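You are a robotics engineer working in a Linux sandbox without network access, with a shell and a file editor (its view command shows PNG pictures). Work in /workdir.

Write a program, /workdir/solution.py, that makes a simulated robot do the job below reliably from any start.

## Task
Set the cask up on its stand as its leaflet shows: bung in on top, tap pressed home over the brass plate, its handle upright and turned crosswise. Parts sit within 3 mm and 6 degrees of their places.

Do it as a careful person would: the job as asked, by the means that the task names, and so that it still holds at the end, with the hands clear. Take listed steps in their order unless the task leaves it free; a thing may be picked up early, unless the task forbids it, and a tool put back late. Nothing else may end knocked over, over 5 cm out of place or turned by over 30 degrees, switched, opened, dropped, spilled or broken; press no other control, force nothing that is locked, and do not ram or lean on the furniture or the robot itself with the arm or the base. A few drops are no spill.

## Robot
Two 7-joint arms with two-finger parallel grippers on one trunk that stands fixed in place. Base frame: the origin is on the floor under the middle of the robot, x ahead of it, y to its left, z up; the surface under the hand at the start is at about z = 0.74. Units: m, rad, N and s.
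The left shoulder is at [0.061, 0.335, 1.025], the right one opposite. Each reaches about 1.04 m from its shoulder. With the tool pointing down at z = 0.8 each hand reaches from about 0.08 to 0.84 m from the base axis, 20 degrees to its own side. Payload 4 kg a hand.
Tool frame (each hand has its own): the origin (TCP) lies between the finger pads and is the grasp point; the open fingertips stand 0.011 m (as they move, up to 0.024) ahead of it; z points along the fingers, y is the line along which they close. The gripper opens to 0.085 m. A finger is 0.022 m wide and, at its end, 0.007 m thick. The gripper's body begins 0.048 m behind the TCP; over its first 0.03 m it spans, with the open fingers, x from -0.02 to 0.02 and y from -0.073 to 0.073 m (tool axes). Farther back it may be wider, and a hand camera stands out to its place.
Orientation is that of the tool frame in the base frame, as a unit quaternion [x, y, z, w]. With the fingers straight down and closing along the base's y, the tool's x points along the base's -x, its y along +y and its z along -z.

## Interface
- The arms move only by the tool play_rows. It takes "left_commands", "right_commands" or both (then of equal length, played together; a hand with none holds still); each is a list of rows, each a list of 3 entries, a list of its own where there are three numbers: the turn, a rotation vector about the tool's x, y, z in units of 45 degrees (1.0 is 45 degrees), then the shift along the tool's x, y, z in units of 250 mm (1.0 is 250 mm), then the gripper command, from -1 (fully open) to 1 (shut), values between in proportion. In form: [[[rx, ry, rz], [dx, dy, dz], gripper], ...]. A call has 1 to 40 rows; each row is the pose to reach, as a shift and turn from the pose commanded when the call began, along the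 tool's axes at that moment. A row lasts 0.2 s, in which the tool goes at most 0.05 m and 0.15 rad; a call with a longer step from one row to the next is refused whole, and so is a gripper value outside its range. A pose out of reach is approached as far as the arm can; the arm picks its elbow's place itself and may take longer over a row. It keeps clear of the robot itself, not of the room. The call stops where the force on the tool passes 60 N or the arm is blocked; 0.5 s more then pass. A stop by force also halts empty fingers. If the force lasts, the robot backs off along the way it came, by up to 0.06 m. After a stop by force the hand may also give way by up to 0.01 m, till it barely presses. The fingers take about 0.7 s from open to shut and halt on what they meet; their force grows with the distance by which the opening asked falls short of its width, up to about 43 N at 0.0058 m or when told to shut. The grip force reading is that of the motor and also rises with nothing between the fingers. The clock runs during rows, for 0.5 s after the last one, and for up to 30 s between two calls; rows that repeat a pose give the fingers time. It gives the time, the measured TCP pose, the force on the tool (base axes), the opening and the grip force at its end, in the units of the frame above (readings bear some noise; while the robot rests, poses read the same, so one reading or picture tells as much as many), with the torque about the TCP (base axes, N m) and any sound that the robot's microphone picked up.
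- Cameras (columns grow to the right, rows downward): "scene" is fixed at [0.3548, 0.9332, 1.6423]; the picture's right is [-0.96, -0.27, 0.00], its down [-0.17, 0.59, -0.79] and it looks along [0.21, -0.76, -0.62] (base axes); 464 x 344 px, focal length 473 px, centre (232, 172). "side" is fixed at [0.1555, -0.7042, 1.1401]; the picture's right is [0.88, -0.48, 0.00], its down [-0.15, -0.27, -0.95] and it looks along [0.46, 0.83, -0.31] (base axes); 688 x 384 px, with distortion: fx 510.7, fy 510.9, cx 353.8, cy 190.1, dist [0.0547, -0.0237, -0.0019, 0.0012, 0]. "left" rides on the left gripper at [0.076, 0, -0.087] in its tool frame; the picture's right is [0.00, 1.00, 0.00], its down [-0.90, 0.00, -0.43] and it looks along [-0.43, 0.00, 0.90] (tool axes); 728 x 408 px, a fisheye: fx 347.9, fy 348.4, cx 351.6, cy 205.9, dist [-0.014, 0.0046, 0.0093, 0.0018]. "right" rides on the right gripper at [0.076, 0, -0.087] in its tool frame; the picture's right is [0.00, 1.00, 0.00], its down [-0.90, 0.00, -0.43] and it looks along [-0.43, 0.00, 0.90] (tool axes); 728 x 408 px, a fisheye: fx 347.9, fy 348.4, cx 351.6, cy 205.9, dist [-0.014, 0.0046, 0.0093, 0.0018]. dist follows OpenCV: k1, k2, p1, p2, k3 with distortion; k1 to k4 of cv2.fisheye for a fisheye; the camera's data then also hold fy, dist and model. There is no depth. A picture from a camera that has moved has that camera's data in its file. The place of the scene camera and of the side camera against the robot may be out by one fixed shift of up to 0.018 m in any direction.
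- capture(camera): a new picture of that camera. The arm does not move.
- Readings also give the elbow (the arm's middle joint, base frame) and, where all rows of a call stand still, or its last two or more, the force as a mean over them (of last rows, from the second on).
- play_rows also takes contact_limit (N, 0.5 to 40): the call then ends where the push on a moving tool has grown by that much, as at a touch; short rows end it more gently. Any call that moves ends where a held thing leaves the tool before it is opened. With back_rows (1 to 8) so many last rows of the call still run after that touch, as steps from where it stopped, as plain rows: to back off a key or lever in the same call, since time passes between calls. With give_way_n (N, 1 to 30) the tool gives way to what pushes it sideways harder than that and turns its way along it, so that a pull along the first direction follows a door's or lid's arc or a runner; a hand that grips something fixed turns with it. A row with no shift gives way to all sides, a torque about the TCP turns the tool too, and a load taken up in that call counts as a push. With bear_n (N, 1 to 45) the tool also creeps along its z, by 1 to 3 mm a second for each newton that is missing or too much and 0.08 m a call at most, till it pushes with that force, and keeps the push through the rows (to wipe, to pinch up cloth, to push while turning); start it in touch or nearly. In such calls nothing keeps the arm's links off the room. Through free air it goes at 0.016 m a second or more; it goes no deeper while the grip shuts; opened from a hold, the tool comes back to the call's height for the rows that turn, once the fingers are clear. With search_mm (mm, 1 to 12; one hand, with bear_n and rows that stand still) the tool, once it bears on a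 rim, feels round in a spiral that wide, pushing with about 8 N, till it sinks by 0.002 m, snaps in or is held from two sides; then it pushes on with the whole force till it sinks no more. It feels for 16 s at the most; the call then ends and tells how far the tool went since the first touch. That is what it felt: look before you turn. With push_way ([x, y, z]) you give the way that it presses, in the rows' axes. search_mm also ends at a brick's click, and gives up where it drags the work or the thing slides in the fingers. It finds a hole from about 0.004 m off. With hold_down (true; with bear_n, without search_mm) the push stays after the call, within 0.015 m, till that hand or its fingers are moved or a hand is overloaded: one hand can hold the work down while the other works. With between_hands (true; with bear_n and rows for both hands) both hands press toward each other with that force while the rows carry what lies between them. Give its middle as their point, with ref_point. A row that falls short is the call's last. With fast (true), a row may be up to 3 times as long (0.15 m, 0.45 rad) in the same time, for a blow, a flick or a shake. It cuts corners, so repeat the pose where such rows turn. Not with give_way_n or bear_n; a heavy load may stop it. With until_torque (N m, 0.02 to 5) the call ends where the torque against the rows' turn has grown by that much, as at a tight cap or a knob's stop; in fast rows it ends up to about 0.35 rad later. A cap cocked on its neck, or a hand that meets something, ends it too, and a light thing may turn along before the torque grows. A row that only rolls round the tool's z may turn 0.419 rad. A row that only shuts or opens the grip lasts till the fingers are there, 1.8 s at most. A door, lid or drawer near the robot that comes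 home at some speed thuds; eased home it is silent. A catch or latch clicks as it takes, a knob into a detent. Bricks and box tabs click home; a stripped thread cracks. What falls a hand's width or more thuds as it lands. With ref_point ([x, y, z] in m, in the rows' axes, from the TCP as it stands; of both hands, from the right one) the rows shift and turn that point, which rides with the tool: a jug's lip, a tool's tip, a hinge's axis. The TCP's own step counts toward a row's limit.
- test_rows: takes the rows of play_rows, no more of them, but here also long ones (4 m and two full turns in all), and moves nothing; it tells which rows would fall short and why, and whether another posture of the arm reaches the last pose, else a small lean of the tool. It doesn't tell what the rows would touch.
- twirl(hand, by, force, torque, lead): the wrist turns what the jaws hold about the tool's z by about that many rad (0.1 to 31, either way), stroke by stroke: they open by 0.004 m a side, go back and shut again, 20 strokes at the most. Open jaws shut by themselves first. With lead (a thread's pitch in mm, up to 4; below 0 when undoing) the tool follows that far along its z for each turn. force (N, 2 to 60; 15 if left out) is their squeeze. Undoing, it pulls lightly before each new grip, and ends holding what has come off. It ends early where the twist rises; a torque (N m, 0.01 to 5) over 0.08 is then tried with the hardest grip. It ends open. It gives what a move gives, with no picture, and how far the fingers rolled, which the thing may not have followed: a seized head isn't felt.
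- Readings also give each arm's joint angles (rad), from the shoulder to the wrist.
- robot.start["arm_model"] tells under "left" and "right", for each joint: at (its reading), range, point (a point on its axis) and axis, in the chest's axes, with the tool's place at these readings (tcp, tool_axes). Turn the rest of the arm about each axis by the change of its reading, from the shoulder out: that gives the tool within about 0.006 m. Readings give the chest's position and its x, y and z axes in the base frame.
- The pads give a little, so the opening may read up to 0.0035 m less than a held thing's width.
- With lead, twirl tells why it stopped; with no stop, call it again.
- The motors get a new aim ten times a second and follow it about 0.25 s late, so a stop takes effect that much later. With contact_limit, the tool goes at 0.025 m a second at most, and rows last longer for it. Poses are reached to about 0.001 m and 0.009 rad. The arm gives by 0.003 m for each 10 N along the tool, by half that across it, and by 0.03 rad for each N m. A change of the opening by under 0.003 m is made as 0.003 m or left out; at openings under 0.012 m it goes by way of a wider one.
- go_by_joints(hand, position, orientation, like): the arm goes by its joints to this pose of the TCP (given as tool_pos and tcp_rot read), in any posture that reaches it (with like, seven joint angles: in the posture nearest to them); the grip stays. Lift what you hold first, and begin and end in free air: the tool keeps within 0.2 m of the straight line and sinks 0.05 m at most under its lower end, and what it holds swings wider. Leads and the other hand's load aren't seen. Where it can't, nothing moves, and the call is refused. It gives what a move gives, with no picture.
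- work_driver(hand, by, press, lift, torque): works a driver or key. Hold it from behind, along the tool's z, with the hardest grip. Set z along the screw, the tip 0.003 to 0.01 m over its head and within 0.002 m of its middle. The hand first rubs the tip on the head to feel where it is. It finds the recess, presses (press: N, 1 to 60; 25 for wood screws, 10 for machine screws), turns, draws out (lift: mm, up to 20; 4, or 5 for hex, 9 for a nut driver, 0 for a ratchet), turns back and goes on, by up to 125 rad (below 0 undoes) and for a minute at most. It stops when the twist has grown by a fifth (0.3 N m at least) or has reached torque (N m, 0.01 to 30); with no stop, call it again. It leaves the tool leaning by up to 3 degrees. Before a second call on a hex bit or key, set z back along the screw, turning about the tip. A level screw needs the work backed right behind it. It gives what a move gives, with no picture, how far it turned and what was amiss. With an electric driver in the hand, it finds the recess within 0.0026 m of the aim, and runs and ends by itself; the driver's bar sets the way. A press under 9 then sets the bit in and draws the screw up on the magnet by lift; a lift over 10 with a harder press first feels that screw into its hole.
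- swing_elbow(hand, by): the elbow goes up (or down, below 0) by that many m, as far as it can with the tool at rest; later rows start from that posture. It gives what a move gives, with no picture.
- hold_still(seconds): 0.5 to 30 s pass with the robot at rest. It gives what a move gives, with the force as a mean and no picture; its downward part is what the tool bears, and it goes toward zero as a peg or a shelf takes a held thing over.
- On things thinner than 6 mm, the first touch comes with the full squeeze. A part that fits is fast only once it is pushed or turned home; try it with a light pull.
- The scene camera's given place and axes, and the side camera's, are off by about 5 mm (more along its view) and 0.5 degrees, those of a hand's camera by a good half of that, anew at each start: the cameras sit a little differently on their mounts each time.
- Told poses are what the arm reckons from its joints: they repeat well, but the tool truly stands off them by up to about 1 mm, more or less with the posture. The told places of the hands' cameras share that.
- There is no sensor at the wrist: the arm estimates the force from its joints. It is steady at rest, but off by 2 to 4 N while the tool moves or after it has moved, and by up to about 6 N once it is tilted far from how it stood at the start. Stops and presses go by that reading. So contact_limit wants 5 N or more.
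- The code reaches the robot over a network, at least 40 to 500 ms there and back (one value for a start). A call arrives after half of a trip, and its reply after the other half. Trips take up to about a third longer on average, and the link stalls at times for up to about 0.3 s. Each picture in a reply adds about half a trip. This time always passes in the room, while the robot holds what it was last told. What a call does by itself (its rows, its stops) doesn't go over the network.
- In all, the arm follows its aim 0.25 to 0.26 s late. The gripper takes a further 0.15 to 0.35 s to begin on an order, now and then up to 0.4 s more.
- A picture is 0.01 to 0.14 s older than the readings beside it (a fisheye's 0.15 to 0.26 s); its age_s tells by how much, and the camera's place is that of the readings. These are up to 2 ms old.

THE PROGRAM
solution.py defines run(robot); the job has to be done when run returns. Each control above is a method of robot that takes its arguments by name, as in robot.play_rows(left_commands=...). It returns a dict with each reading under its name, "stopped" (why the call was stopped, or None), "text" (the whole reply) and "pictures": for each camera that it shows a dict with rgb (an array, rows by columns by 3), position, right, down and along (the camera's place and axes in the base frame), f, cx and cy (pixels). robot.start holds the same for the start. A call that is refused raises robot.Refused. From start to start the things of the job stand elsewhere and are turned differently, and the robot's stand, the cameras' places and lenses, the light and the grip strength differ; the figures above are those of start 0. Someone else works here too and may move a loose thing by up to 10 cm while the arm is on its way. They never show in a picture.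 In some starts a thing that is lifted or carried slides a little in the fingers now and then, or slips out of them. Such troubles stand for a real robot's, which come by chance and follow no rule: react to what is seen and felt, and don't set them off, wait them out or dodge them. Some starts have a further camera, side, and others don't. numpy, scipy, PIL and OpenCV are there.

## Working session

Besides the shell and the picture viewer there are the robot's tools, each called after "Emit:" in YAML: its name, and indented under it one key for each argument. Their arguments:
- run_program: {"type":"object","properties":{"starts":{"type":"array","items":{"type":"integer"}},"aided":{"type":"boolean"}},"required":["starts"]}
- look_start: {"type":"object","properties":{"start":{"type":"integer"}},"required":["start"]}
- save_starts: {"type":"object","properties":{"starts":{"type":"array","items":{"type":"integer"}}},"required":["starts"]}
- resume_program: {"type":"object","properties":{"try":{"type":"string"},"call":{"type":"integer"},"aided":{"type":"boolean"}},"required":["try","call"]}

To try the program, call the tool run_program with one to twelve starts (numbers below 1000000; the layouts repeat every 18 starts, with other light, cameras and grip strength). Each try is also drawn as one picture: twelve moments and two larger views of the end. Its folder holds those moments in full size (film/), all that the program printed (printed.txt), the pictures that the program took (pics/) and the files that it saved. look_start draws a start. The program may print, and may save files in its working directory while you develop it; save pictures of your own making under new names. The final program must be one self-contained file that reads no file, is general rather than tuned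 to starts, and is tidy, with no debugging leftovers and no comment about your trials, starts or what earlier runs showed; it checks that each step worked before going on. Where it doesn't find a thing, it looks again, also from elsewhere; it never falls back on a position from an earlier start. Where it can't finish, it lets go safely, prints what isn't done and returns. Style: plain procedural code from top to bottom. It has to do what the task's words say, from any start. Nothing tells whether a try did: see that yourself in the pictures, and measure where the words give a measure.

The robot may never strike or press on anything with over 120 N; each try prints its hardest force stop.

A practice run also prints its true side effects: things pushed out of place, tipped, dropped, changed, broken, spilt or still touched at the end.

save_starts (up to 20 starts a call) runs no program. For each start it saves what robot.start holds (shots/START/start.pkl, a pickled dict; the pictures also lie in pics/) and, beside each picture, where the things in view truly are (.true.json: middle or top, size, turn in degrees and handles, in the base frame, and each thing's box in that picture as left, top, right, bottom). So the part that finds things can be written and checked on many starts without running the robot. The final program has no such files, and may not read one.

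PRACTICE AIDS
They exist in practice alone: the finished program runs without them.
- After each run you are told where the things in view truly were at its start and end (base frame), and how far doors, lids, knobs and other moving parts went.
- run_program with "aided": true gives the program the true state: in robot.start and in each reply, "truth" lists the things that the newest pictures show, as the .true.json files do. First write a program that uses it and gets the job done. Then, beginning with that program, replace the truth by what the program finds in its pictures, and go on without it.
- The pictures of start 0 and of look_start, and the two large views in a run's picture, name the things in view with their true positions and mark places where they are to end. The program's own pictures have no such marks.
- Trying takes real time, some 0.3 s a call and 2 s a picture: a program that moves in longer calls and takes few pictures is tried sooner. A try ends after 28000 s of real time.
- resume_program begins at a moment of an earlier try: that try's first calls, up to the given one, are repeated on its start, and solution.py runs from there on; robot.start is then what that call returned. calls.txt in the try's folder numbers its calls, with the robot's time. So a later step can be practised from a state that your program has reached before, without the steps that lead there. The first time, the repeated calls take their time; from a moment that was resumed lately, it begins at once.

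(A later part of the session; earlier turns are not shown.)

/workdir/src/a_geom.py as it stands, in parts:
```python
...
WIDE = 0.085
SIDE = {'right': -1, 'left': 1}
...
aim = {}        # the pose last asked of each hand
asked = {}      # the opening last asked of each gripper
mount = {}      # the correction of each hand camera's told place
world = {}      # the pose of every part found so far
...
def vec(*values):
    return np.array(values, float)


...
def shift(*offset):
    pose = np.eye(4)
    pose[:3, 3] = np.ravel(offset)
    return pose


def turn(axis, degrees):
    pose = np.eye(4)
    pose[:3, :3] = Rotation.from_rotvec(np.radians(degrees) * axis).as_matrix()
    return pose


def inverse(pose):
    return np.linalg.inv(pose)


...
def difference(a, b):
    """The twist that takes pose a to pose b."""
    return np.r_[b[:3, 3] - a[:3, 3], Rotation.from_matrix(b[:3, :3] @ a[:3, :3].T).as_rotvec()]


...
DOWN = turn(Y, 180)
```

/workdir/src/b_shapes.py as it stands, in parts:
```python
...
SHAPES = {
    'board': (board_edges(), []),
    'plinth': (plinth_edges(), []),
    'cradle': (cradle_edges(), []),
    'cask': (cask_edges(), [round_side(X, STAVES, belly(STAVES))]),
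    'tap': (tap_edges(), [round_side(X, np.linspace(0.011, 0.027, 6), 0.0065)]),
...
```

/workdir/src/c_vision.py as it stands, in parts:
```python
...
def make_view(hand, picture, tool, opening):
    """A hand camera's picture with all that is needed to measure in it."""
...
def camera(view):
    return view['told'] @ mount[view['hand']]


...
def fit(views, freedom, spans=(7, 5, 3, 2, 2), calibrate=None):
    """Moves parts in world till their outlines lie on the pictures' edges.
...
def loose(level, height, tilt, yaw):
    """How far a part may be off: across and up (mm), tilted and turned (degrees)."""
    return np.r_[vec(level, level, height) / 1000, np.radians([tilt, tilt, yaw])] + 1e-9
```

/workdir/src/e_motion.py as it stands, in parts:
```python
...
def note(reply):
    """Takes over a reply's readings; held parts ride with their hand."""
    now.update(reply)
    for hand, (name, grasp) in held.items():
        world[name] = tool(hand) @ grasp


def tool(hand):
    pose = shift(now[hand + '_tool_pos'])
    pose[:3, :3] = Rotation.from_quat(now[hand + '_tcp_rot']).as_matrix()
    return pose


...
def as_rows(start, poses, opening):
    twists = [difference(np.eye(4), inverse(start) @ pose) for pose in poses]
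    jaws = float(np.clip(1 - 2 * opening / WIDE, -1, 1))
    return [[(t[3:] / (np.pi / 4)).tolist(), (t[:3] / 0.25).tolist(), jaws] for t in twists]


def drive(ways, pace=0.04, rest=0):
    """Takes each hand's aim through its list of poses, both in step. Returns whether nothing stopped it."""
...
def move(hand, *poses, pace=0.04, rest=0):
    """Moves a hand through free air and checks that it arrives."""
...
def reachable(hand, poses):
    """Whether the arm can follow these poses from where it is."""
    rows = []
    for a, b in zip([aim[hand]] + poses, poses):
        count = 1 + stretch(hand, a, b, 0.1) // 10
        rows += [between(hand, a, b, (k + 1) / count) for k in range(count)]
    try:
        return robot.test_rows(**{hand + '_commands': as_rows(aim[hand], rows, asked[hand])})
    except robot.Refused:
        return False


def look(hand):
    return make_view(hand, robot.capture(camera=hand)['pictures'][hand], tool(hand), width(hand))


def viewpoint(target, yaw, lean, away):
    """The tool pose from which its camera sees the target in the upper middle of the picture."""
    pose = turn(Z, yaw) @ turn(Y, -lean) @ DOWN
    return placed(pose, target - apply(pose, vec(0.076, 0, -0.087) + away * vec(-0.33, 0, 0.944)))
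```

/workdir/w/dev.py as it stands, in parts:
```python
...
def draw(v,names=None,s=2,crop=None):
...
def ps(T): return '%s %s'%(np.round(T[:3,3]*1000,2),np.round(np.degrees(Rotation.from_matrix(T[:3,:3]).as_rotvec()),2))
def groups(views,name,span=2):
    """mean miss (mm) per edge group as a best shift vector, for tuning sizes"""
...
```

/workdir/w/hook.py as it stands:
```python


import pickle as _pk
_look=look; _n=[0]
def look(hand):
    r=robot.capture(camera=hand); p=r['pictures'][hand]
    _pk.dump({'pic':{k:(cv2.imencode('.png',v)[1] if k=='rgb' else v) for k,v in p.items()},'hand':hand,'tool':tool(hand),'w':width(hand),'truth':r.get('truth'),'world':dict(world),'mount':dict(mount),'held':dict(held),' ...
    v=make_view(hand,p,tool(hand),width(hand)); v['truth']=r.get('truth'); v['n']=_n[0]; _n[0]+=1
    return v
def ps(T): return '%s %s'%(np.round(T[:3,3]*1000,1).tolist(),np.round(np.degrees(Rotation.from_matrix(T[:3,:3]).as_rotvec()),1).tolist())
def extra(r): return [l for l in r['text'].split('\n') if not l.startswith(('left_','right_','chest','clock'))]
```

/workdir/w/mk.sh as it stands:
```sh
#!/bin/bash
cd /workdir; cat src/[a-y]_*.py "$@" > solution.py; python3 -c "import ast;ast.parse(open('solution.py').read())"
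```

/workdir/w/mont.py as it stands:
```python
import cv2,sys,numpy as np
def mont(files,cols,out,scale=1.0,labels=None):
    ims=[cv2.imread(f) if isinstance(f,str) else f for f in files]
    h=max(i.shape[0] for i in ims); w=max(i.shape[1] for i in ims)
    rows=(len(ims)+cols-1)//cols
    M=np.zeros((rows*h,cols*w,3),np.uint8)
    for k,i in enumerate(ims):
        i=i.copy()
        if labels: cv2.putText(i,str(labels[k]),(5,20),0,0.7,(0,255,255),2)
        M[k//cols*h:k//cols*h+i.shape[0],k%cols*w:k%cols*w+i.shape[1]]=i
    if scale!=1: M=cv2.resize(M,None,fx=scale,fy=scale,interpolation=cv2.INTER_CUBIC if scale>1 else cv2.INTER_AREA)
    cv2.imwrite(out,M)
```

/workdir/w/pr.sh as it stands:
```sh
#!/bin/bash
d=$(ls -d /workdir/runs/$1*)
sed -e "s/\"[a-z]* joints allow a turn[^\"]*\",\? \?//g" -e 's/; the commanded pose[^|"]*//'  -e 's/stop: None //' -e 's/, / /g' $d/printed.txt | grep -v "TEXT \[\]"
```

```bash
cd /workdir; grep -o "^{'stopped'.*'truth'" runs/013_start15/printed.txt | cut -c1-420; grep TROUBLE runs/013*/printed.txt | cut -c1-500
cat >> w/dev.py <<'E'
def load(run):
    V=[]
    for f in sorted(glob.glob('/workdir/runs/%s/v[0-9]*.pkl'%run)):
        d=pickle.load(open(f,'rb')); p=d['pic']; p['rgb']=cv2.imdecode(p['rgb'],1)
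        v=make_view(d['hand'],p,d['tool'],d['w'])
        for k in('truth','world','mount','held','clock'): v[k]=d[k]
        v['n']=len(V); V.append(v)
    return V
def from_truth(V):
    W={}
    for v in V:
        cr=sorted([t for t in v['truth'] if 'cradle' in t['name']],key=lambda t:t['centre'][0])
        for t in v['truth']:
            k=t['name'].split()[-1]; T=shift(t['centre'])@turn(Z,t['yaw']+90)
            if k=='cradle':
                if len(cr)==2: W['near cradle' if t is cr[0] else 'far cradle']=T
            elif k=='board': W[k]=shift(0,0,-0.011)@T
            elif k=='handle' and t['tilt']>60: W[k]=shift(t['centre'])@turn(Z,t['yaw']+90)@turn(Y,-90)
            elif k!='leaflet' or k in SHAPES: W[k]=T
    return W
def rgb(v): return np.clip(v['image'],0,255).astype(np.uint8)[:,:,::-1].copy()
E
cat > w/t3.py <<'E'
exec(open('/workdir/w/dev.py').read())
V=load('013_start5')
mont([rgb(V[i]) for i in (0,1,2,3,4,9,17,18,19,20,21,22)],3,'w/m1.png',scale=0.66,labels=(0,1,2,3,4,9,17,18,19,20,21,22))
E
python3 w/t3.py
```

```text
{'stopped': None, 'text': 'every row is in reach', 'every row is in reach': '', 'truth'
{'stopped': None, 'text': 'every row is in reach', 'every row is in reach': '', 'truth'
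{'stopped': None, 'text': 'right hand would fall short: row 2 (row 2: joint 4 at its end (1 is at the shoulder); short by 0.231 m and 0.0 rad; no clear posture reaches the last pose from here)', 'right hand would fall short': 'row 2 (row 2: joint 4 at its end (1 is at the shoulder); short by 0.231 m and 0.0 rad; no clear posture reaches the last pose from here)', 'truth'
```

View /workdir/w/m1.png

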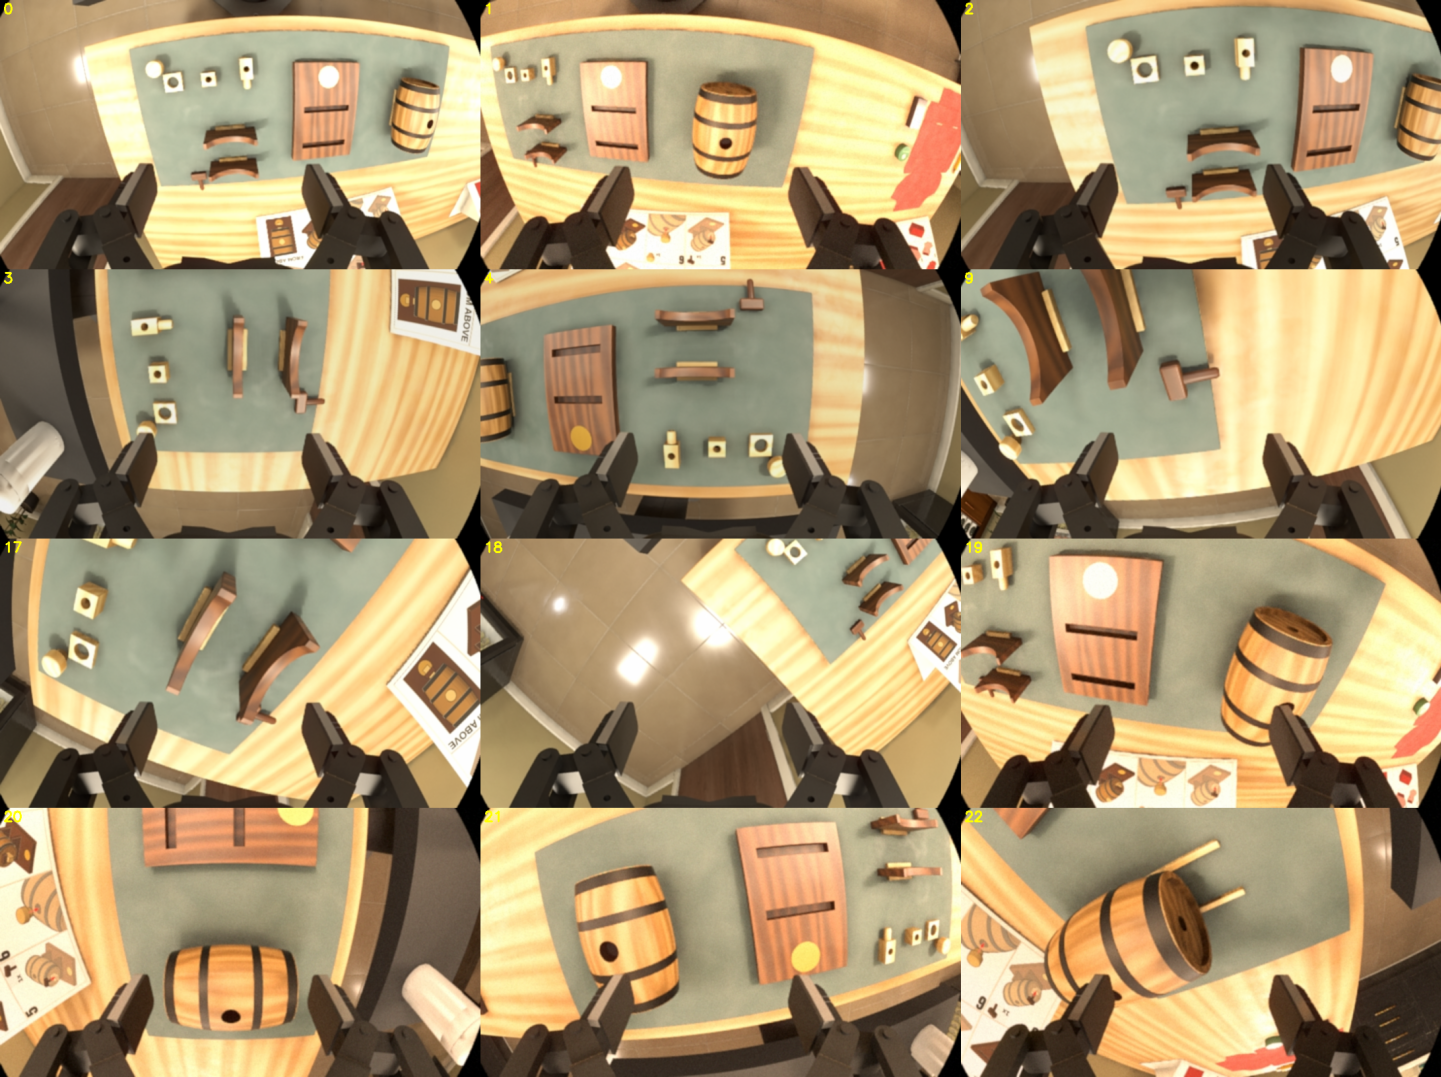

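```bash
cd /workdir; cat > w/t3.py <<'E'
exec(open('/workdir/w/dev.py').read())
V=load('013_start5')
print([(v['n'],v['clock'],t['centre'][0],v['tool'][:3,3].round(2).tolist()) for v in V for t in v['truth'] if 'oak' in t['name']])
import collections
ALL={}
for run in('013_start4','013_start11','013_start15'):
    V=load(run); world.clear(); world.update(from_truth(V)); mount.update(left=np.eye(4),right=np.eye(4))
    for h in SIDE:
        W=[v for v in V if v['hand']==h and (v['n']<8 or h=='left')]
        t=time.time(); s=fit(W,{'plinth':loose(1,0.3,0,0.3),'board':loose(1,0.3,0,0.3)},spans=(10,7,5,3,2,2),calibrate=h); print(run,h,s,ps(mount[h]),round(time.time()-t,1))
    T=from_truth(V)
    for n in world:
        s=fit(V,{n:loose(3,0.3,0.3,3)},spans=(4,3,2,2)); d=difference(T[n],world[n]); print('  ',n,round(float(s[n]),2),(d[:3]*1000).round(1),np.degrees(d[3:]).round(1))
    ALL[run]=dict(mount),dict(world)
pickle.dump(ALL,open('w/all13.pkl','wb'))
E
python3 w/t3.py
```

```text
[(0, 2.0, 0.459, [0.37, -0.14, 1.09]), (1, 2.0, 0.459, [0.37, 0.24, 1.09]), (2, 6.7, 0.459, [0.41, -0.19, 0.98]), (3, 10.0, 0.459, [0.48, -0.16, 0.98]), (4, 13.9, 0.459, [0.45, -0.17, 0.99]), (5, 16.2, 0.459, [0.44, 0.05, 0.9]), (6, 19.7, 0.459, [0.46, 0.05, 0.9]), (7, 22.8, 0.459, [0.46, 0.05, 0.9]), (8, 25.5, 0.459, [0.6, -0.23, 0.86]), (9, 28.4, 0.459, [0.61, -0.22, 0.86]), (10, 31.4, 0.459, [0.6, -0.23, 0.86]), (11, 36.4, 0.459, [0.33, -0.27, 0.87]), (12, 39.2, 0.459, [0.34, -0.27, 0.87]), (13, 42.3, 0.459, [0.33, -0.28, 0.87]), (14, 47.2, 0.459, [0.36, -0.11, 0.86]), (15, 50.1, 0.459, [0.37, -0.1, 0.86]), (16, 53.2, 0.459, [0.36, -0.11, 0.86]), (17, 57.3, 0.459, [0.52, -0.14, 0.88]), (18, 60.6, 0.459, [0.35, -0.45, 1.1]), (19, 64.5, 0.459, [0.4, 0.16, 0.95]), (20, 68.0, 0.459, [0.46, 0.17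, 0.96]), (21, 71.5, 0.459, [0.45, 0.17, 0.96]), (22, 76.1, 0.537, [0.45, 0.25, 0.9]), (23, 78.6, 0.537, [0.43, 0.26, 0.9])]
013_start4 right {'plinth': np.float32(0.9695206), 'board': np.float32(0.8384514)} [-0.73 -0.15  0.15] [-0.31  0.   -0.24] 0.6
013_start4 left {'plinth': np.float32(0.93420106), 'board': np.float32(0.8665656)} [ 2.    2.69 -3.11] [-0.17  0.21 -0.17] 0.5
   near cradle 0.85 [-0.  -0.4 -1.2] [-0.1 -0.3  0.2]
   far cradle 0.84 [-0.1 -0.3 -1.1] [-0.1 -0.3 -0. ]
   cask 0.69 [-0.8  0.2  1.8] [-0.9  0.5  0.8]
   handle 0.85 [ 0.  -0.2  0.1] [ 0.   0.1 -0.6]
   bung 0.9 [-0.1 -0.4 -0.5] [-0.2 -0.   0. ]
   tap 0.91 [ 0.1 -0.4 -0.3] [-0.2  0.  -0. ]
   plinth 0.92 [-0.4 -0.2  0.3] [ 0.  -0.   0.1]
   board 0.87 [-0.5 -0.5 -0.6] [ 0.1 -0.1  0.1]Traceback (most recent call last):
  File "/workdir/w/t3.py", line 13, in <module>
    s=fit(V,{n:loose(3,0.3,0.3,3)},spans=(4,3,2,2)); d=difference(T[n],world[n]); print('  ',n,round(float(s[n]),2),(d[:3]*1000).round(1),np.degrees(d[3:]).round(1))
  File "/workdir/src/c_vision.py", line 107, in fit
    points, tangents = visible_outline(view, name, world[name])
                       ~~~~~~~~~~~~~~~^^^^^^^^^^^^^^^^^^^^^^^^^
  File "/workdir/src/c_vision.py", line 54, in visible_outline
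    points, tangents = outline(name, apply(inverse(pose), camera(view)[:3, 3]))
                       ~~~~~~~^^^^^^^^^^^^^^^^^^^^^^^^^^^^^^^^^^^^^^^^^^^^^^^^^
  File "/workdir/src/b_shapes.py", line 167, in outline
    edges = EDGES[kind(name)]
            ~~~~~^^^^^^^^^^^^
KeyError: 'carton'
```

```bash
cd /workdir; sed -i "s/elif k!='leaflet' or k in SHAPES: W\[k\]=T/elif k in SHAPES and (k!='leaflet' or 'cask' in t['name']): W[k]=T/; s/            elif k=='board': W/            elif 'cask work board'==t['name']: W/" w/dev.py
python3 w/t3.py | tail -n +10
cat > w/t4.py <<'E'
exec(open('/workdir/w/dev.py').read())
ALL=pickle.load(open('w/all13.pkl','rb'))
for run in sys.argv[2:]:
    V=load(run); m,w=ALL[run]; mount.update(m); world.clear(); world.update(w); T=from_truth(V)
    for n in sys.argv[1].split(','):
        world[n]=T[n]; fit(V,{n:loose(3,0.0,0,3)},spans=(3,2,2))
        W=[v for v in V if np.linalg.norm(camera(v)[:3,3]-world[n][:3,3])<0.3]
        print(run,n,len(W),ps(inverse(T[n])@world[n])); groups(W,n,3)
E
python3 w/t4.py cask 013_start4 013_start11
```

```text
   plinth 0.92 [-0.4 -0.2  0.3] [ 0.  -0.   0.1]
   board 0.87 [-0.5 -0.5 -0.6] [ 0.1 -0.1  0.1]
013_start11 right {'plinth': np.float32(0.98357064), 'board': np.float32(0.8870412)} [ 0.04 -0.41  2.27] [-0.38  0.34  0.02] 0.6
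013_start11 left {'plinth': np.float32(0.98749524), 'board': np.float32(0.9311272)} [1.18 0.37 2.29] [ 0.1   0.4  -0.09] 0.5
   near cradle 0.77 [ 0.2  1.  -1. ] [ 0.2 -0.3  0. ]
   far cradle 0.82 [ 0.2  1.2 -1. ] [ 0.3 -0.2 -0.1]
   cask 0.7 [-0.1  0.   1.6] [-0.2  0.6  1. ]
   handle 0.85 [0.1 0.7 0.5] [0.1 0.2 0.3]
   bung 0.71 [0.1 1.1 0.1] [ 0. -0.  0.]
   tap 0.83 [0.6 0.9 0.5] [-0.2  0.  -0.2]
   plinth 0.96 [0.1 0.6 0.8] [-0.1  0.1 -0.1]
   board 0.9 [-0.4  1.  -0.8] [-0.  -0.2  0. ]
013_start15 right {'plinth': np.float32(0.98483366), 'board': np.float32(0.83864015)} [ 3.78 -0.14 -3.82] [-0.16 -0.13  0.13] 0.6
013_start15 left {'plinth': np.float32(0.9781547), 'board': np.float32(0.8747625)} [3.72 0.67 6.78] [-0.15  0.3  -0.16] 0.5
   near cradle 0.8 [ 1.2  0.9 -0.7] [ 0.  -0.3  0.3]
   far cradle 0.81 [ 1.1  0.9 -0.9] [ 0.  -0.3  0.2]
   cask 0.69 [ 0.5 -0.1  1.8] [-0.7  0.6  0.8]
   handle 0.86 [0.7 0.5 0.6] [ 0.2 -0.1 -0.4]
   bung 0.77 [1.3 0.8 0.1] [-0.1  0.1 -0. ]
   tap 0.85 [1.3 0.9 0.7] [-0.3  0.1 -0.3]
   plinth 0.97 [0.7 0.8 0.6] [0.  0.1 0. ]
   board 0.85 [ 0.3  0.7 -0.9] [-0.  -0.2  0.1]
013_start4 cask 7 [-0.51 -0.65  0.  ] [-0.    0.    0.43]
   e [25. -0.  0.] n 103 dxyz,dr [-1.62  1.03  1.02  1.33] rms 0.65
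   e [35. -0.  0.] n 104 dxyz,dr [-1.69  0.84  1.22  1.38] rms 1.20
   e [63. -0.  0.] n 93 dxyz,dr [-1.36  0.84  0.6   1.17] rms 0.63
   e [75. -0.  0.] n 85 dxyz,dr [-1.2   0.58  0.66  1.03] rms 1.29
   e [-25.  -0.   0.] n 100 dxyz,dr [0.1  0.48 1.3  0.86] rms 1.34
   e [-35.  -0.   0.] n 98 dxyz,dr [0.07 0.88 1.   1.03] rms 0.80
   e [-63.  -0.   0.] n 86 dxyz,dr [0.07 0.57 1.33 0.35] rms 0.60
   e [-75.  -0.   0.] n 146 dxyz,dr [-0.02  0.69  0.2   0.7 ] rms 1.05
   e [-75.   0.   0.] n 49 dxyz,dr [-0.69  1.4   0.39  0.38] rms 1.65
   e [ 0.  -0.  52.4] n 124 dxyz,dr [-0.52  0.77  2.23 -0.4 ] rms 0.96
   e [-70.  -0.   0.] n 40 dxyz,dr [ 1.36  1.44  0.42 -0.12] rms 1.11
   s (np.float64(-3.885780586188048e-18), np.float64(0.0503376)) n 198 dxyz,dr [ 0.97  0.19 -0.59  0.3 ] rms 1.24
013_start11 cask 8 [ 0.41 -0.25  0.  ] [-0.    0.    0.06]
   e [25. -0.  0.] n 127 dxyz,dr [-1.39  0.03  0.74  1.3 ] rms 0.50
   e [35. -0.  0.] n 123 dxyz,dr [-1.58 -0.2   1.28  1.26] rms 0.97
   e [63. -0.  0.] n 109 dxyz,dr [-1.35 -0.06  0.93  0.7 ] rms 0.40
   e [75. -0.  0.] n 104 dxyz,dr [-1.51 -0.12  1.24  0.84] rms 1.00
   e [-25.  -0.   0.] n 114 dxyz,dr [ 0.47 -0.32  1.33  1.1 ] rms 1.20
   e [-35.  -0.   0.] n 117 dxyz,dr [ 0.52 -0.22  0.92  1.07] rms 0.55
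   e [-63.  -0.   0.] n 100 dxyz,dr [0.43 0.03 0.87 1.15] rms 0.43
   e [-75.  -0.   0.] n 169 dxyz,dr [ 0.    0.46 -0.86  1.08] rms 0.84
   e [-75.   0.   0.] n 51 dxyz,dr [-0.8   0.09  0.42  0.84] rms 1.44
   e [ 0.  -0.  52.4] n 214 dxyz,dr [-0.53  0.15  2.15 -0.21] rms 0.62
   e [-70.  -0.   0.] n 51 dxyz,dr [1.4  0.06 0.05 0.25] rms 1.35
   s (np.float64(-3.885780586188048e-18), np.float64(0.0503376)) n 285 dxyz,dr [-0.37 -0.5   0.48  0.4 ] rms 1.48
```

```bash
cd /workdir; cat > w/t5.py <<'E'
exec(open('/workdir/w/dev.py').read())
ALL=pickle.load(open('w/all13.pkl','rb'))
run='013_start4'; V=load(run); m,w=ALL[run]; mount.update(m); world.update(w); T=from_truth(V); world['cask']=shift(-0.0005,-0.0003,0)@T['cask']
mont([draw(V[i],['cask'],s=s,crop=('cask',r))[:] for i,s,r in ((20,3,115),(23,3,115))],2,'w/m1.png')
E
python3 w/t5.py
```

```text
(no output)
```

View /workdir/w/m1.png

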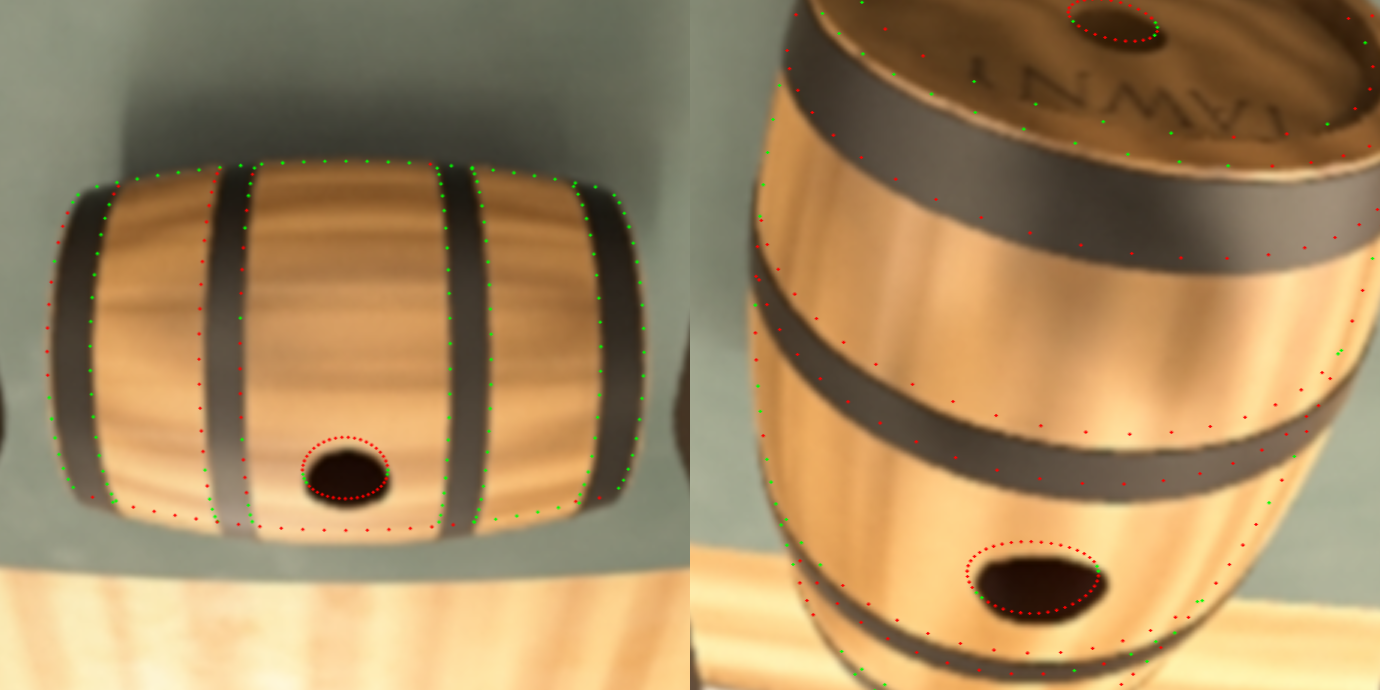

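```bash
cd /workdir; cat > w/t4.py <<'E'
exec(open('/workdir/w/dev.py').read())
ALL=pickle.load(open('w/all13.pkl','rb'))
for run in sys.argv[2:]:
    V=load(run); m,w=ALL[run]; mount.update(m); world.clear(); world.update(w); T=from_truth(V)
    for n in sys.argv[1].split(','):
        world[n]=T[n]; s=fit(V,{n:loose(3,3,0,1)},spans=(6,4,3,2,2))
        W=[v for v in V if np.linalg.norm(camera(v)[:3,3]-world[n][:3,3])<0.36]
        print(run,n,len(W),ps(inverse(T[n])@world[n]),s); groups(W,n,4)
E
python3 w/t4.py cask 013_start4 013_start11 013_start15
```

```text
013_start4 cask 9 [-0.78  0.57  2.28] [-0.    0.    1.05] {'cask': np.float32(0.6830705)}
   e [25. -0.  0.] n 126 dxyz,dr [-1.55 -0.06 -0.7   1.06] rms 0.63
   e [35. -0.  0.] n 123 dxyz,dr [-1.72 -0.14 -0.48  1.26] rms 0.72
   e [63. -0.  0.] n 109 dxyz,dr [-1.28 -0.44 -0.72  0.58] rms 0.62
   e [75. -0.  0.] n 104 dxyz,dr [-1.55 -0.81 -0.54  0.96] rms 0.89
   e [-25.  -0.   0.] n 135 dxyz,dr [ 0.07  0.67 -0.52  1.55] rms 0.99
   e [-35.  -0.   0.] n 133 dxyz,dr [ 0.14  0.9  -0.84  1.36] rms 0.66
   e [-63.  -0.   0.] n 115 dxyz,dr [ 0.12  0.87 -0.48  0.86] rms 0.76
   e [-75.  -0.   0.] n 168 dxyz,dr [ 0.15  0.73 -1.82  1.28] rms 0.74
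   e [-75.   0.   0.] n 50 dxyz,dr [-0.77  0.92 -0.2   0.65] rms 1.43
   e [ 0.  -0.  52.4] n 227 dxyz,dr [-0.46  0.04  0.32 -0.17] rms 0.56
   e [-70.  -0.   0.] n 56 dxyz,dr [ 1.22  1.23 -0.74  0.15] rms 0.34
   s (np.float64(-3.885780586188048e-18), np.float64(0.0503376)) n 290 dxyz,dr [ 0.1   0.46 -1.13  1.35] rms 1.70
013_start11 cask 9 [-0.07  0.04  1.92] [-0.    0.    1.38] {'cask': np.float32(0.69395643)}
   e [25. -0.  0.] n 124 dxyz,dr [-1.57 -0.4  -0.22  0.73] rms 0.64
   e [35. -0.  0.] n 123 dxyz,dr [-1.71 -0.58  0.1   0.97] rms 0.68
   e [63. -0.  0.] n 109 dxyz,dr [-1.42 -0.58 -0.26  0.79] rms 0.59
   e [75. -0.  0.] n 103 dxyz,dr [-1.51 -0.97 -0.12  0.89] rms 0.63
   e [-25.  -0.   0.] n 135 dxyz,dr [ 0.15  0.59 -0.15  1.43] rms 0.74
   e [-35.  -0.   0.] n 130 dxyz,dr [ 0.21  0.79 -0.68  1.23] rms 0.65
   e [-63.  -0.   0.] n 115 dxyz,dr [ 0.24  0.67 -0.14  0.41] rms 0.89
   e [-75.  -0.   0.] n 170 dxyz,dr [ 0.3   1.05 -1.52  0.91] rms 0.91
   e [-75.   0.   0.] n 50 dxyz,dr [-0.39  0.76 -0.12  0.65] rms 1.57
   e [ 0.  -0.  52.4] n 218 dxyz,dr [-0.11 -0.13  0.26 -0.1 ] rms 0.61
   e [-70.  -0.   0.] n 54 dxyz,dr [ 1.27  1.04 -0.5   0.17] rms 1.16
   s (np.float64(-3.885780586188048e-18), np.float64(0.0503376)) n 294 dxyz,dr [-0.23  0.07 -0.61  0.88] rms 1.71
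013_start15 cask 12 [0.67 0.38 2.24] [-0.    0.    1.05] {'cask': np.float32(0.68675727)}
   e [25. -0.  0.] n 147 dxyz,dr [-1.73 -0.19 -0.57  0.99] rms 0.51
   e [35. -0.  0.] n 141 dxyz,dr [-1.95 -0.41 -0.43  1.3 ] rms 0.51
   e [63. -0.  0.] n 115 dxyz,dr [-1.61 -0.66 -0.45  0.58] rms 0.65
   e [75. -0.  0.] n 110 dxyz,dr [-1.88 -0.94 -0.58  1.05] rms 0.40
   e [-25.  -0.   0.] n 180 dxyz,dr [ 0.13  0.71 -0.59  1.53] rms 1.17
   e [-35.  -0.   0.] n 176 dxyz,dr [ 0.14  0.75 -0.86  1.18] rms 1.04
   e [-63.  -0.   0.] n 164 dxyz,dr [ 0.16  1.34 -0.44  1.02] rms 1.21
   e [-75.  -0.   0.] n 242 dxyz,dr [ 0.13  0.88 -1.59  1.02] rms 0.98
   e [-75.   0.   0.] n 76 dxyz,dr [-0.73  0.84 -0.4   0.56] rms 1.33
   e [ 0.  -0.  52.4] n 305 dxyz,dr [-0.43 -0.16  0.31 -0.26] rms 0.67
   e [-70.  -0.   0.] n 84 dxyz,dr [0.58 0.89 0.36 0.14] rms 0.52
   s (np.float64(-3.885780586188048e-18), np.float64(0.0503376)) n 391 dxyz,dr [-0.18  0.41 -1.11  1.18] rms 1.66
```

```bash
cd /workdir; w/pr.sh 012 | grep -E "TRUTH|over|left" | cut -c1-420 | head -8; cat start0/pics/000_scene.json | head -c 1500; ls start0/pics; grep -o '"name": "small oak[^}]*}' shots/7/pics/000_left.true.json
```

```text
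   TRUTH [('cradle' [0.497 0.054 0.786] -90.0 0) ('cradle' [0.577 0.055 0.786] -90.0 0) ('cask' [0.539 0.054 0.848] -89.0 90) ('handle' [0.554 -0.23 0.775] 157.0 0) ('bung' [0.345 -0.153 0.765] 37.0 0) ('tap' [0.461 0.053 0.848] -89.0 90) ('plinth' [0.507 0.054 0.759] -90.0 0)]
   TRUTH [('handle' [0.554 -0.23 0.775] 157.0 0)]
over [0.4503 0.3786 1.0506] [0.8 -0.6 -0.5] [0.4463 0.0529 0.9173] [0.2 0.1 -0.8]  [([0.452 0.053 0.887] -91.0 0) ([0.461 0.053 0.848] -89.0 90) ([0.539 0.054 0.848] -89.0 90)]
left [0.4503 0.3786 1.0506] [0.8 -0.7 -0.4] [0.4265 0.0531 0.9439] [-1.1 -1.2 -1.7]  [([0.452 0.053 0.852] -90.0 0) ([0.461 0.053 0.848] -89.0 90) ([0.539 0.054 0.848] -89.0 90)]
over [0.4501 0.3788 1.0506] [1.1 -1.5 0.6] [0.5388 0.0537 0.9395] [0.5 -1.1 -0.5]  [([0.539 0.054 0.919] 36.0 0) ([0.539 0.054 0.848] -89.0 90)]
{"position": [0.3548, 0.9332, 1.6423], "right": [-0.9633, -0.2685, 0.0], "down": [-0.1652, 0.5927, -0.7883], "along": [0.2116, -0.7593, -0.6153], "f": 472.6, "cx": 232.0, "cy": 172.0, "age_s": 0.079}000_left.json
000_left.png
000_right.json
000_right.png
000_scene.json
000_scene.png
000_side.json
000_side.png
"name": "small oak cask", "centre": [0.509, 0.27, 0.803], "size": [0.106, 0.106, 0.15], "yaw": -90.0, "tilt": 90, "foot_top_z": [0.75, 0.856], "box": [365, 60, 496, 249]}
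```

View /workdir/start0/pics/000_side.png

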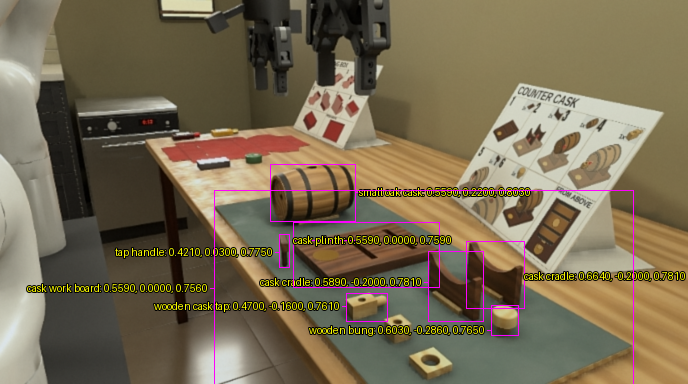

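```bash
cd /workdir; cat > w/t6.py <<'E'
exec(open('/workdir/w/dev.py').read())
for run in('013_start4','013_start11','013_start15'):
  V=load(run)
  for v in V: v['raw']=v['image']
  for g in (1,1.6,2.2):
    for v in V: v['image']=(255*(np.maximum(v['raw'],0)/255)**g).astype(np.float32)
    world.clear(); world.update(from_truth(V)); mount.update(left=np.eye(4),right=np.eye(4))
    for h in SIDE:
        W=[v for v in V if v['hand']==h and (v['n']<8 or h=='left')]
        s=fit(W,{'plinth':loose(1,0,0,0.3)},spans=(10,7,5,3,2,2),calibrate=h)
    T=from_truth(V); o=[]
    for n in world:
        s=fit(V,{n:loose(3,3,0,3)},spans=(4,3,2,2)); d=difference(T[n],world[n]); o.append('%s %.2f %s'%(n[:6],s[n],(d[:3]*1000).round(1)))
    print(run,g,ps(mount['right']),'\n   ',*o)
E
python3 w/t6.py | sed 's/  */ /g'
```

```text
013_start4 1 [-0.71 -0.28 0.63] [-0.31 0. -0.24] 
 near c 0.85 [-0.1 -0.4 -1.8] far cr 0.84 [-0.1 -0.4 -1.7] cask 0.68 [-0.7 0.4 2. ] handle 0.86 [-0. -0.3 -0.3] bung 0.90 [-0.1 -0.5 -1. ] tap 0.91 [ 0.1 -0.5 -0.7] plinth 0.92 [-0.4 -0.3 -0.1] board 0.88 [-0.3 -0.1 -1.1]
013_start4 1.6 [-0.73 -0.33 0.64] [-0.31 0.01 -0.25] 
 near c 0.87 [-0. -0.4 -1.8] far cr 0.86 [-0.1 -0.3 -1.6] cask 0.68 [-0.7 0.5 1.9] handle 0.88 [ 0. -0.2 -0.3] bung 0.89 [-0.1 -0.5 -1.2] tap 0.91 [ 0.2 -0.5 -0.8] plinth 0.92 [-0.4 -0.2 -0.1] board 0.88 [-0.3 -0.1 -1.1]
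013_start4 2.2 [-0.72 -0.38 0.52] [-0.31 0.01 -0.27] 
 near c 0.87 [-0. -0.3 -1.6] far cr 0.86 [-0.1 -0.3 -1.5] cask 0.67 [-0.7 0.6 2. ] handle 0.88 [-0. -0.2 -0.3] bung 0.88 [-0. -0.5 -1.2] tap 0.89 [ 0.1 -0.4 -0.8] plinth 0.93 [-0.5 -0.1 -0.2] board 0.88 [-0.3 0. -0.9]
013_start11 1 [-0.24 -0.56 2.77] [-0.38 0.4 0.01] 
 near c 0.75 [ 0.2 1. -1.7] far cr 0.80 [ 0.2 1.1 -1.6] cask 0.68 [0.1 0.2 1.3] handle 0.84 [0.2 0.7 0.6] bung 0.71 [ 0.1 1.1 -0.3] tap 0.82 [0.5 0.8 0.1] plinth 0.95 [0.2 0.6 0.3] board 0.89 [ 0. 0.9 -1.2]
013_start11 1.6 [-0.36 -0.63 2.84] [-0.38 0.41 0.01] 
 near c 0.78 [ 0.2 0.9 -1.6] far cr 0.82 [ 0.1 1.1 -1.4] cask 0.69 [0. 0.1 1.2] handle 0.86 [0.2 0.7 0.2] bung 0.73 [ 0.2 1.1 -0.4] tap 0.82 [ 0.6 0.8 -0.1] plinth 0.95 [0.2 0.7 0.2] board 0.88 [ 0. 0.8 -1.2]
013_start11 2.2 [-0.42 -0.67 2.79] [-0.38 0.42 -0.01] 
 near c 0.80 [ 0.2 1. -1.4] far cr 0.83 [ 0.1 1.2 -1.1] cask 0.67 [0.1 0.2 1.3] handle 0.86 [0.2 0.8 0. ] bung 0.74 [ 0.2 1.1 -0.5] tap 0.83 [ 0.6 0.8 -0.2] plinth 0.95 [0.2 0.7 0.2] board 0.88 [-0. 0.8 -1.1]
013_start15 1 [ 3.72 -0.14 -3.26] [-0.11 -0.11 0.12] 
 near c 0.78 [ 1.3 0.9 -1.7] far cr 0.82 [ 1.3 0.9 -1.9] cask 0.69 [0.6 0.3 1.8] handle 0.86 [0.7 0.4 0.4] bung 0.77 [ 1.4 0.7 -0.4] tap 0.86 [1.3 0.9 0.4] plinth 0.98 [0.8 0.8 0.1] board 0.87 [ 0.7 0.7 -1.4]
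013_start15 1.6 [ 3.75 -0.1 -3.23] [-0.09 -0.11 0.12] 
 near c 0.80 [ 1.3 0.9 -1.5] far cr 0.82 [ 1.3 0.8 -1.8] cask 0.70 [0.6 0.3 1.8] handle 0.87 [0.7 0.4 0.2] bung 0.81 [ 1.3 0.7 -0.5] tap 0.87 [1.3 0.9 0.2] plinth 0.98 [0.8 0.8 0. ] board 0.87 [ 0.8 0.7 -1.4]
013_start15 2.2 [ 3.79 -0.18 -3.27] [-0.09 -0.11 0.12] 
 near c 0.80 [ 1.2 0.9 -1.3] far cr 0.82 [ 1.3 0.9 -1.7] cask 0.68 [0.6 0.4 1.8] handle 0.85 [0.7 0.5 0.2] bung 0.80 [ 1.3 0.6 -0.5] tap 0.86 [1.3 0.9 0.1] plinth 0.96 [0.8 0.9 0.1] board 0.88 [ 0.9 0.7 -1.3]
```

```bash
cd /workdir; python3 - <<'E'
p='src/e_motion.py'; s=open(p).read()
s=s.replace("""        return robot.test_rows(**{hand + '_commands': as_rows(aim[hand], rows, asked[hand])})
    except robot.Refused:
        return False
""","""        reply = robot.test_rows(**{hand + '_commands': as_rows(aim[hand], rows, asked[hand])})
    except robot.Refused:
        return False
    return 'fall short' not in reply['text']
""")
open(p,'w').write(s)
E
cat > w/e5.py <<'E'
def run(r):
    global robot
    robot=r; note(r.start)
    for h in SIDE: aim[h]=tool(h); asked[h]=WIDE; mount[h]=np.eye(4)
    drive({'right':[shift(0.37,-0.14,1.09)@turn(Z,-5)@DOWN],'left':[shift(0.37,0.24,1.09)@turn(Z,5)@DOWN]},rest=2)
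    T={}
    for h in SIDE:
        for t in look(h)['truth']: T[t['name']]=t
    B=vec(*T['cask plinth']['centre']); B[2]=0.76
    def go(h,p,up=True):
        way=[shift(0,0,0.05)@aim[h],shift(0,0,0.05)@p,p] if up else [p]
        if not reachable(h,way): print('no',ps(p)); return
        try: move(h,*way,rest=2)
        except Trouble as e: print('TROUBLE',e,ps(p),ps(tool(h)),extra(now))
        look(h)
    drive({'left':[shift(0.35,0.5,1.1)@turn(Z,45)@DOWN]})
    for off,yaw,lean,d in (((0,0,0),-170,-10,0.24),((0,0,0),-90,0,0.24),((0,0,0),-10,0,0.24),((0,0,0),-10,30,0.26),((0.25,0,0.05),-5,10,0.4),((0.25,0,0.05),-30,10,0.35)):
        go('right',viewpoint(B+off,yaw,lean,d),False)
    for off,yaw,lean,d in (((0.03,-0.2,0.02),-5,25,0.24),((0.03,-0.2,0.02),-40,30,0.24),((0.03,-0.2,0.02),-90,30,0.28),((0.06,-0.2,0.02),-135,20,0.24),((0.08,-0.2,0.02),-180,10,0.24),((0.06,-0.2,0.02),-235,25,0.25),((-0.08,-0.22,0),-90,25,0.22),((-0.08,-0.22,0),-230,20,0.22),((-0.08,-0.22,0),-10,10,0.2)):
        go('right',viewpoint(B+off,yaw,lean,d))
    go('right',viewpoint(B+(0,0.2,0.05),5,30,0.3))
    go('right',shift(0.35,-0.45,1.1)@turn(Z,-45)@DOWN)
    for off,yaw,lean,d in (((0,0,0),10,10,0.25),((0,0,0),90,0,0.25),((0,0,0),170,-10,0.25),((0,0.22,0.04),170,0,0.27),((0,0.22,0.04),220,25,0.28),((0,0.22,0.04),130,20,0.27),((0,0.22,0.04),90,20,0.27),((0,0.22,0.04),40,30,0.27),((-0.04,0.22,0.05),0,35,0.24),((-0.04,0.22,0.05),-30,40,0.24),((-0.06,0.22,0.05),0,20,0.18),((0,0.22,0.04),0,-20,0.25)):
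        go('left',viewpoint(B+off,yaw,lean,d))
E
w/mk.sh w/hook.py w/e5.py
```

```text
(no output)
```

Emit:
run_program:
  starts: [6,10]
  aided: true

```text
start 6: the program ran to its end; ended at 107 s after 73 calls; force stops 0; side effects: none; picture: runs/014_start6/film.png
truly, at the start (base frame, m): cask cradle middle [0.589, -0.2, 0.781], turned -90.0 degrees; cask cradle middle [0.664, -0.2, 0.781], turned -90.0 degrees; small oak cask middle [0.559, 0.22, 0.803], turned -90.0 degrees; tap handle middle [0.453, -0.258, 0.775], turned -153.0 degrees; wooden bung middle [0.417, -0.205, 0.765], turned -74.0 degrees; wooden cask tap middle [0.47, -0.16, 0.761], turned -90.0 degrees; cask plinth middle [0.559, 0.0, 0.759], turned -90.0 degrees; cask work board middle [0.559, 0.0, 0.756], turned -90.0 degrees
truly, at the end (base frame, m): cask cradle middle [0.589, -0.2, 0.781], turned -90.0 degrees; cask cradle middle [0.664, -0.2, 0.781], turned -90.0 degrees; small oak cask middle [0.559, 0.22, 0.803], turned -90.0 degrees; tap handle middle [0.453, -0.258, 0.775], turned -153.0 degrees; wooden bung middle [0.417, -0.205, 0.765], turned -74.0 degrees; wooden cask tap middle [0.47, -0.16, 0.761], turned -90.0 degrees; cask plinth middle [0.559, 0.0, 0.759], turned -90.0 degrees; cask work board middle [0.559, 0.0, 0.756], turned -90.0 degrees; cask leaflet middle [0.893, -0.103, 0.873], turned -97.0 degrees
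no [703.8, 9.2, 1086.5] [7.4, 169.8, -0.6]
no [738.7, 40.6, 1042.8] [44.1, 164.5, -3.9]
no [654.9, -164.1, 910.0] [157.2, 65.1, -27.7]
no [603.8, 166.6, 953.3] [-153.6, 71.6, 27.1]
no [559.0, 150.3, 953.3] [-116.4, 116.4, 20.5]
no [486.0, 158.8, 938.8] [-51.7, 142.1, 13.9]
no [436.3, 220.0, 922.5] [0.0, 145.0, 0.0]
no [439.2, 266.1, 914.9] [36.4, 136.0, -13.3]
no [486.2, 220.0, 893.6] [0.0, 160.0, 0.0]

start 10: the program ran to its end; ended at 89 s after 75 calls; force stops 0; side effects: none; picture: runs/014_start10/film.png
truly, at the start (base frame, m): cask cradle middle [0.589, -0.05, 0.781], turned -90.0 degrees; cask cradle middle [0.664, -0.05, 0.781], turned -90.0 degrees; small oak cask middle [0.559, 0.37, 0.803], turned -90.0 degrees; tap handle middle [0.572, -0.169, 0.775], turned 127.0 degrees; wooden bung middle [0.436, -0.174, 0.765], turned 91.0 degrees; wooden cask tap middle [0.47, -0.01, 0.761], turned -90.0 degrees; cask plinth middle [0.559, 0.15, 0.759], turned -90.0 degrees; cask work board middle [0.559, 0.15, 0.756], turned -90.0 degrees
truly, at the end (base frame, m): cask cradle middle [0.589, -0.05, 0.781], turned -90.0 degrees; cask cradle middle [0.664, -0.05, 0.781], turned -90.0 degrees; small oak cask middle [0.559, 0.37, 0.803], turned -90.0 degrees; tap handle middle [0.572, -0.169, 0.775], turned 127.0 degrees; wooden bung middle [0.436, -0.174, 0.765], turned 91.0 degrees; wooden cask tap middle [0.47, -0.01, 0.761], turned -90.0 degrees; cask plinth middle [0.559, 0.15, 0.759], turned -90.0 degrees; cask work board middle [0.559, 0.15, 0.756], turned -90.0 degrees; cask leaflet middle [0.923, 0.1, 0.873], turned -105.0 degrees
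no [703.8, 159.2, 1086.5] [7.4, 169.8, -0.6]
no [738.7, 190.6, 1042.8] [44.1, 164.5, -3.9]
no [589.0, 52.9, 925.4] [110.4, 110.4, -29.6]
no [654.9, -14.1, 910.0] [157.2, 65.1, -27.7]
no [666.4, -50.0, 916.9] [179.3, 0.0, -15.7]
no [658.5, -106.4, 912.3] [-146.7, 76.4, 32.5]
no [441.4, 339.7, 968.4] [-6.5, 149.9, 1.8]
no [627.8, 427.7, 953.8] [157.8, 57.4, -35.0]
```

```bash
cd /workdir; cat >> w/hook.py <<'E'
class Spy:
    def __init__(s,r): s.r=r; s.start=r.start; s.Refused=r.Refused; s.last=''
    def __getattr__(s,n):
        f=getattr(s.r,n)
        def g(**k):
            try: o=f(**k)
            except s.Refused as e: print('REFUSED',n,e); raise
            if n=='test_rows': s.last=o['text']
            return o
        return g
E
sed -i "s/robot=r; note/robot=Spy(r); note/; s/print('no',ps(p)); return/print('no',h,p[:3,3].round(2),wrist_angles(h,p),robot.last,now[h+'_joint angles']); return/; s/^        look(h)/        print(h,round(wrist_angles(h,p)[0]),now[h+'_joint angles'],now[h+'_elbow'])/" w/e5.py; w/mk.sh w/hook.py w/e5.py
```

```text
(no output)
```

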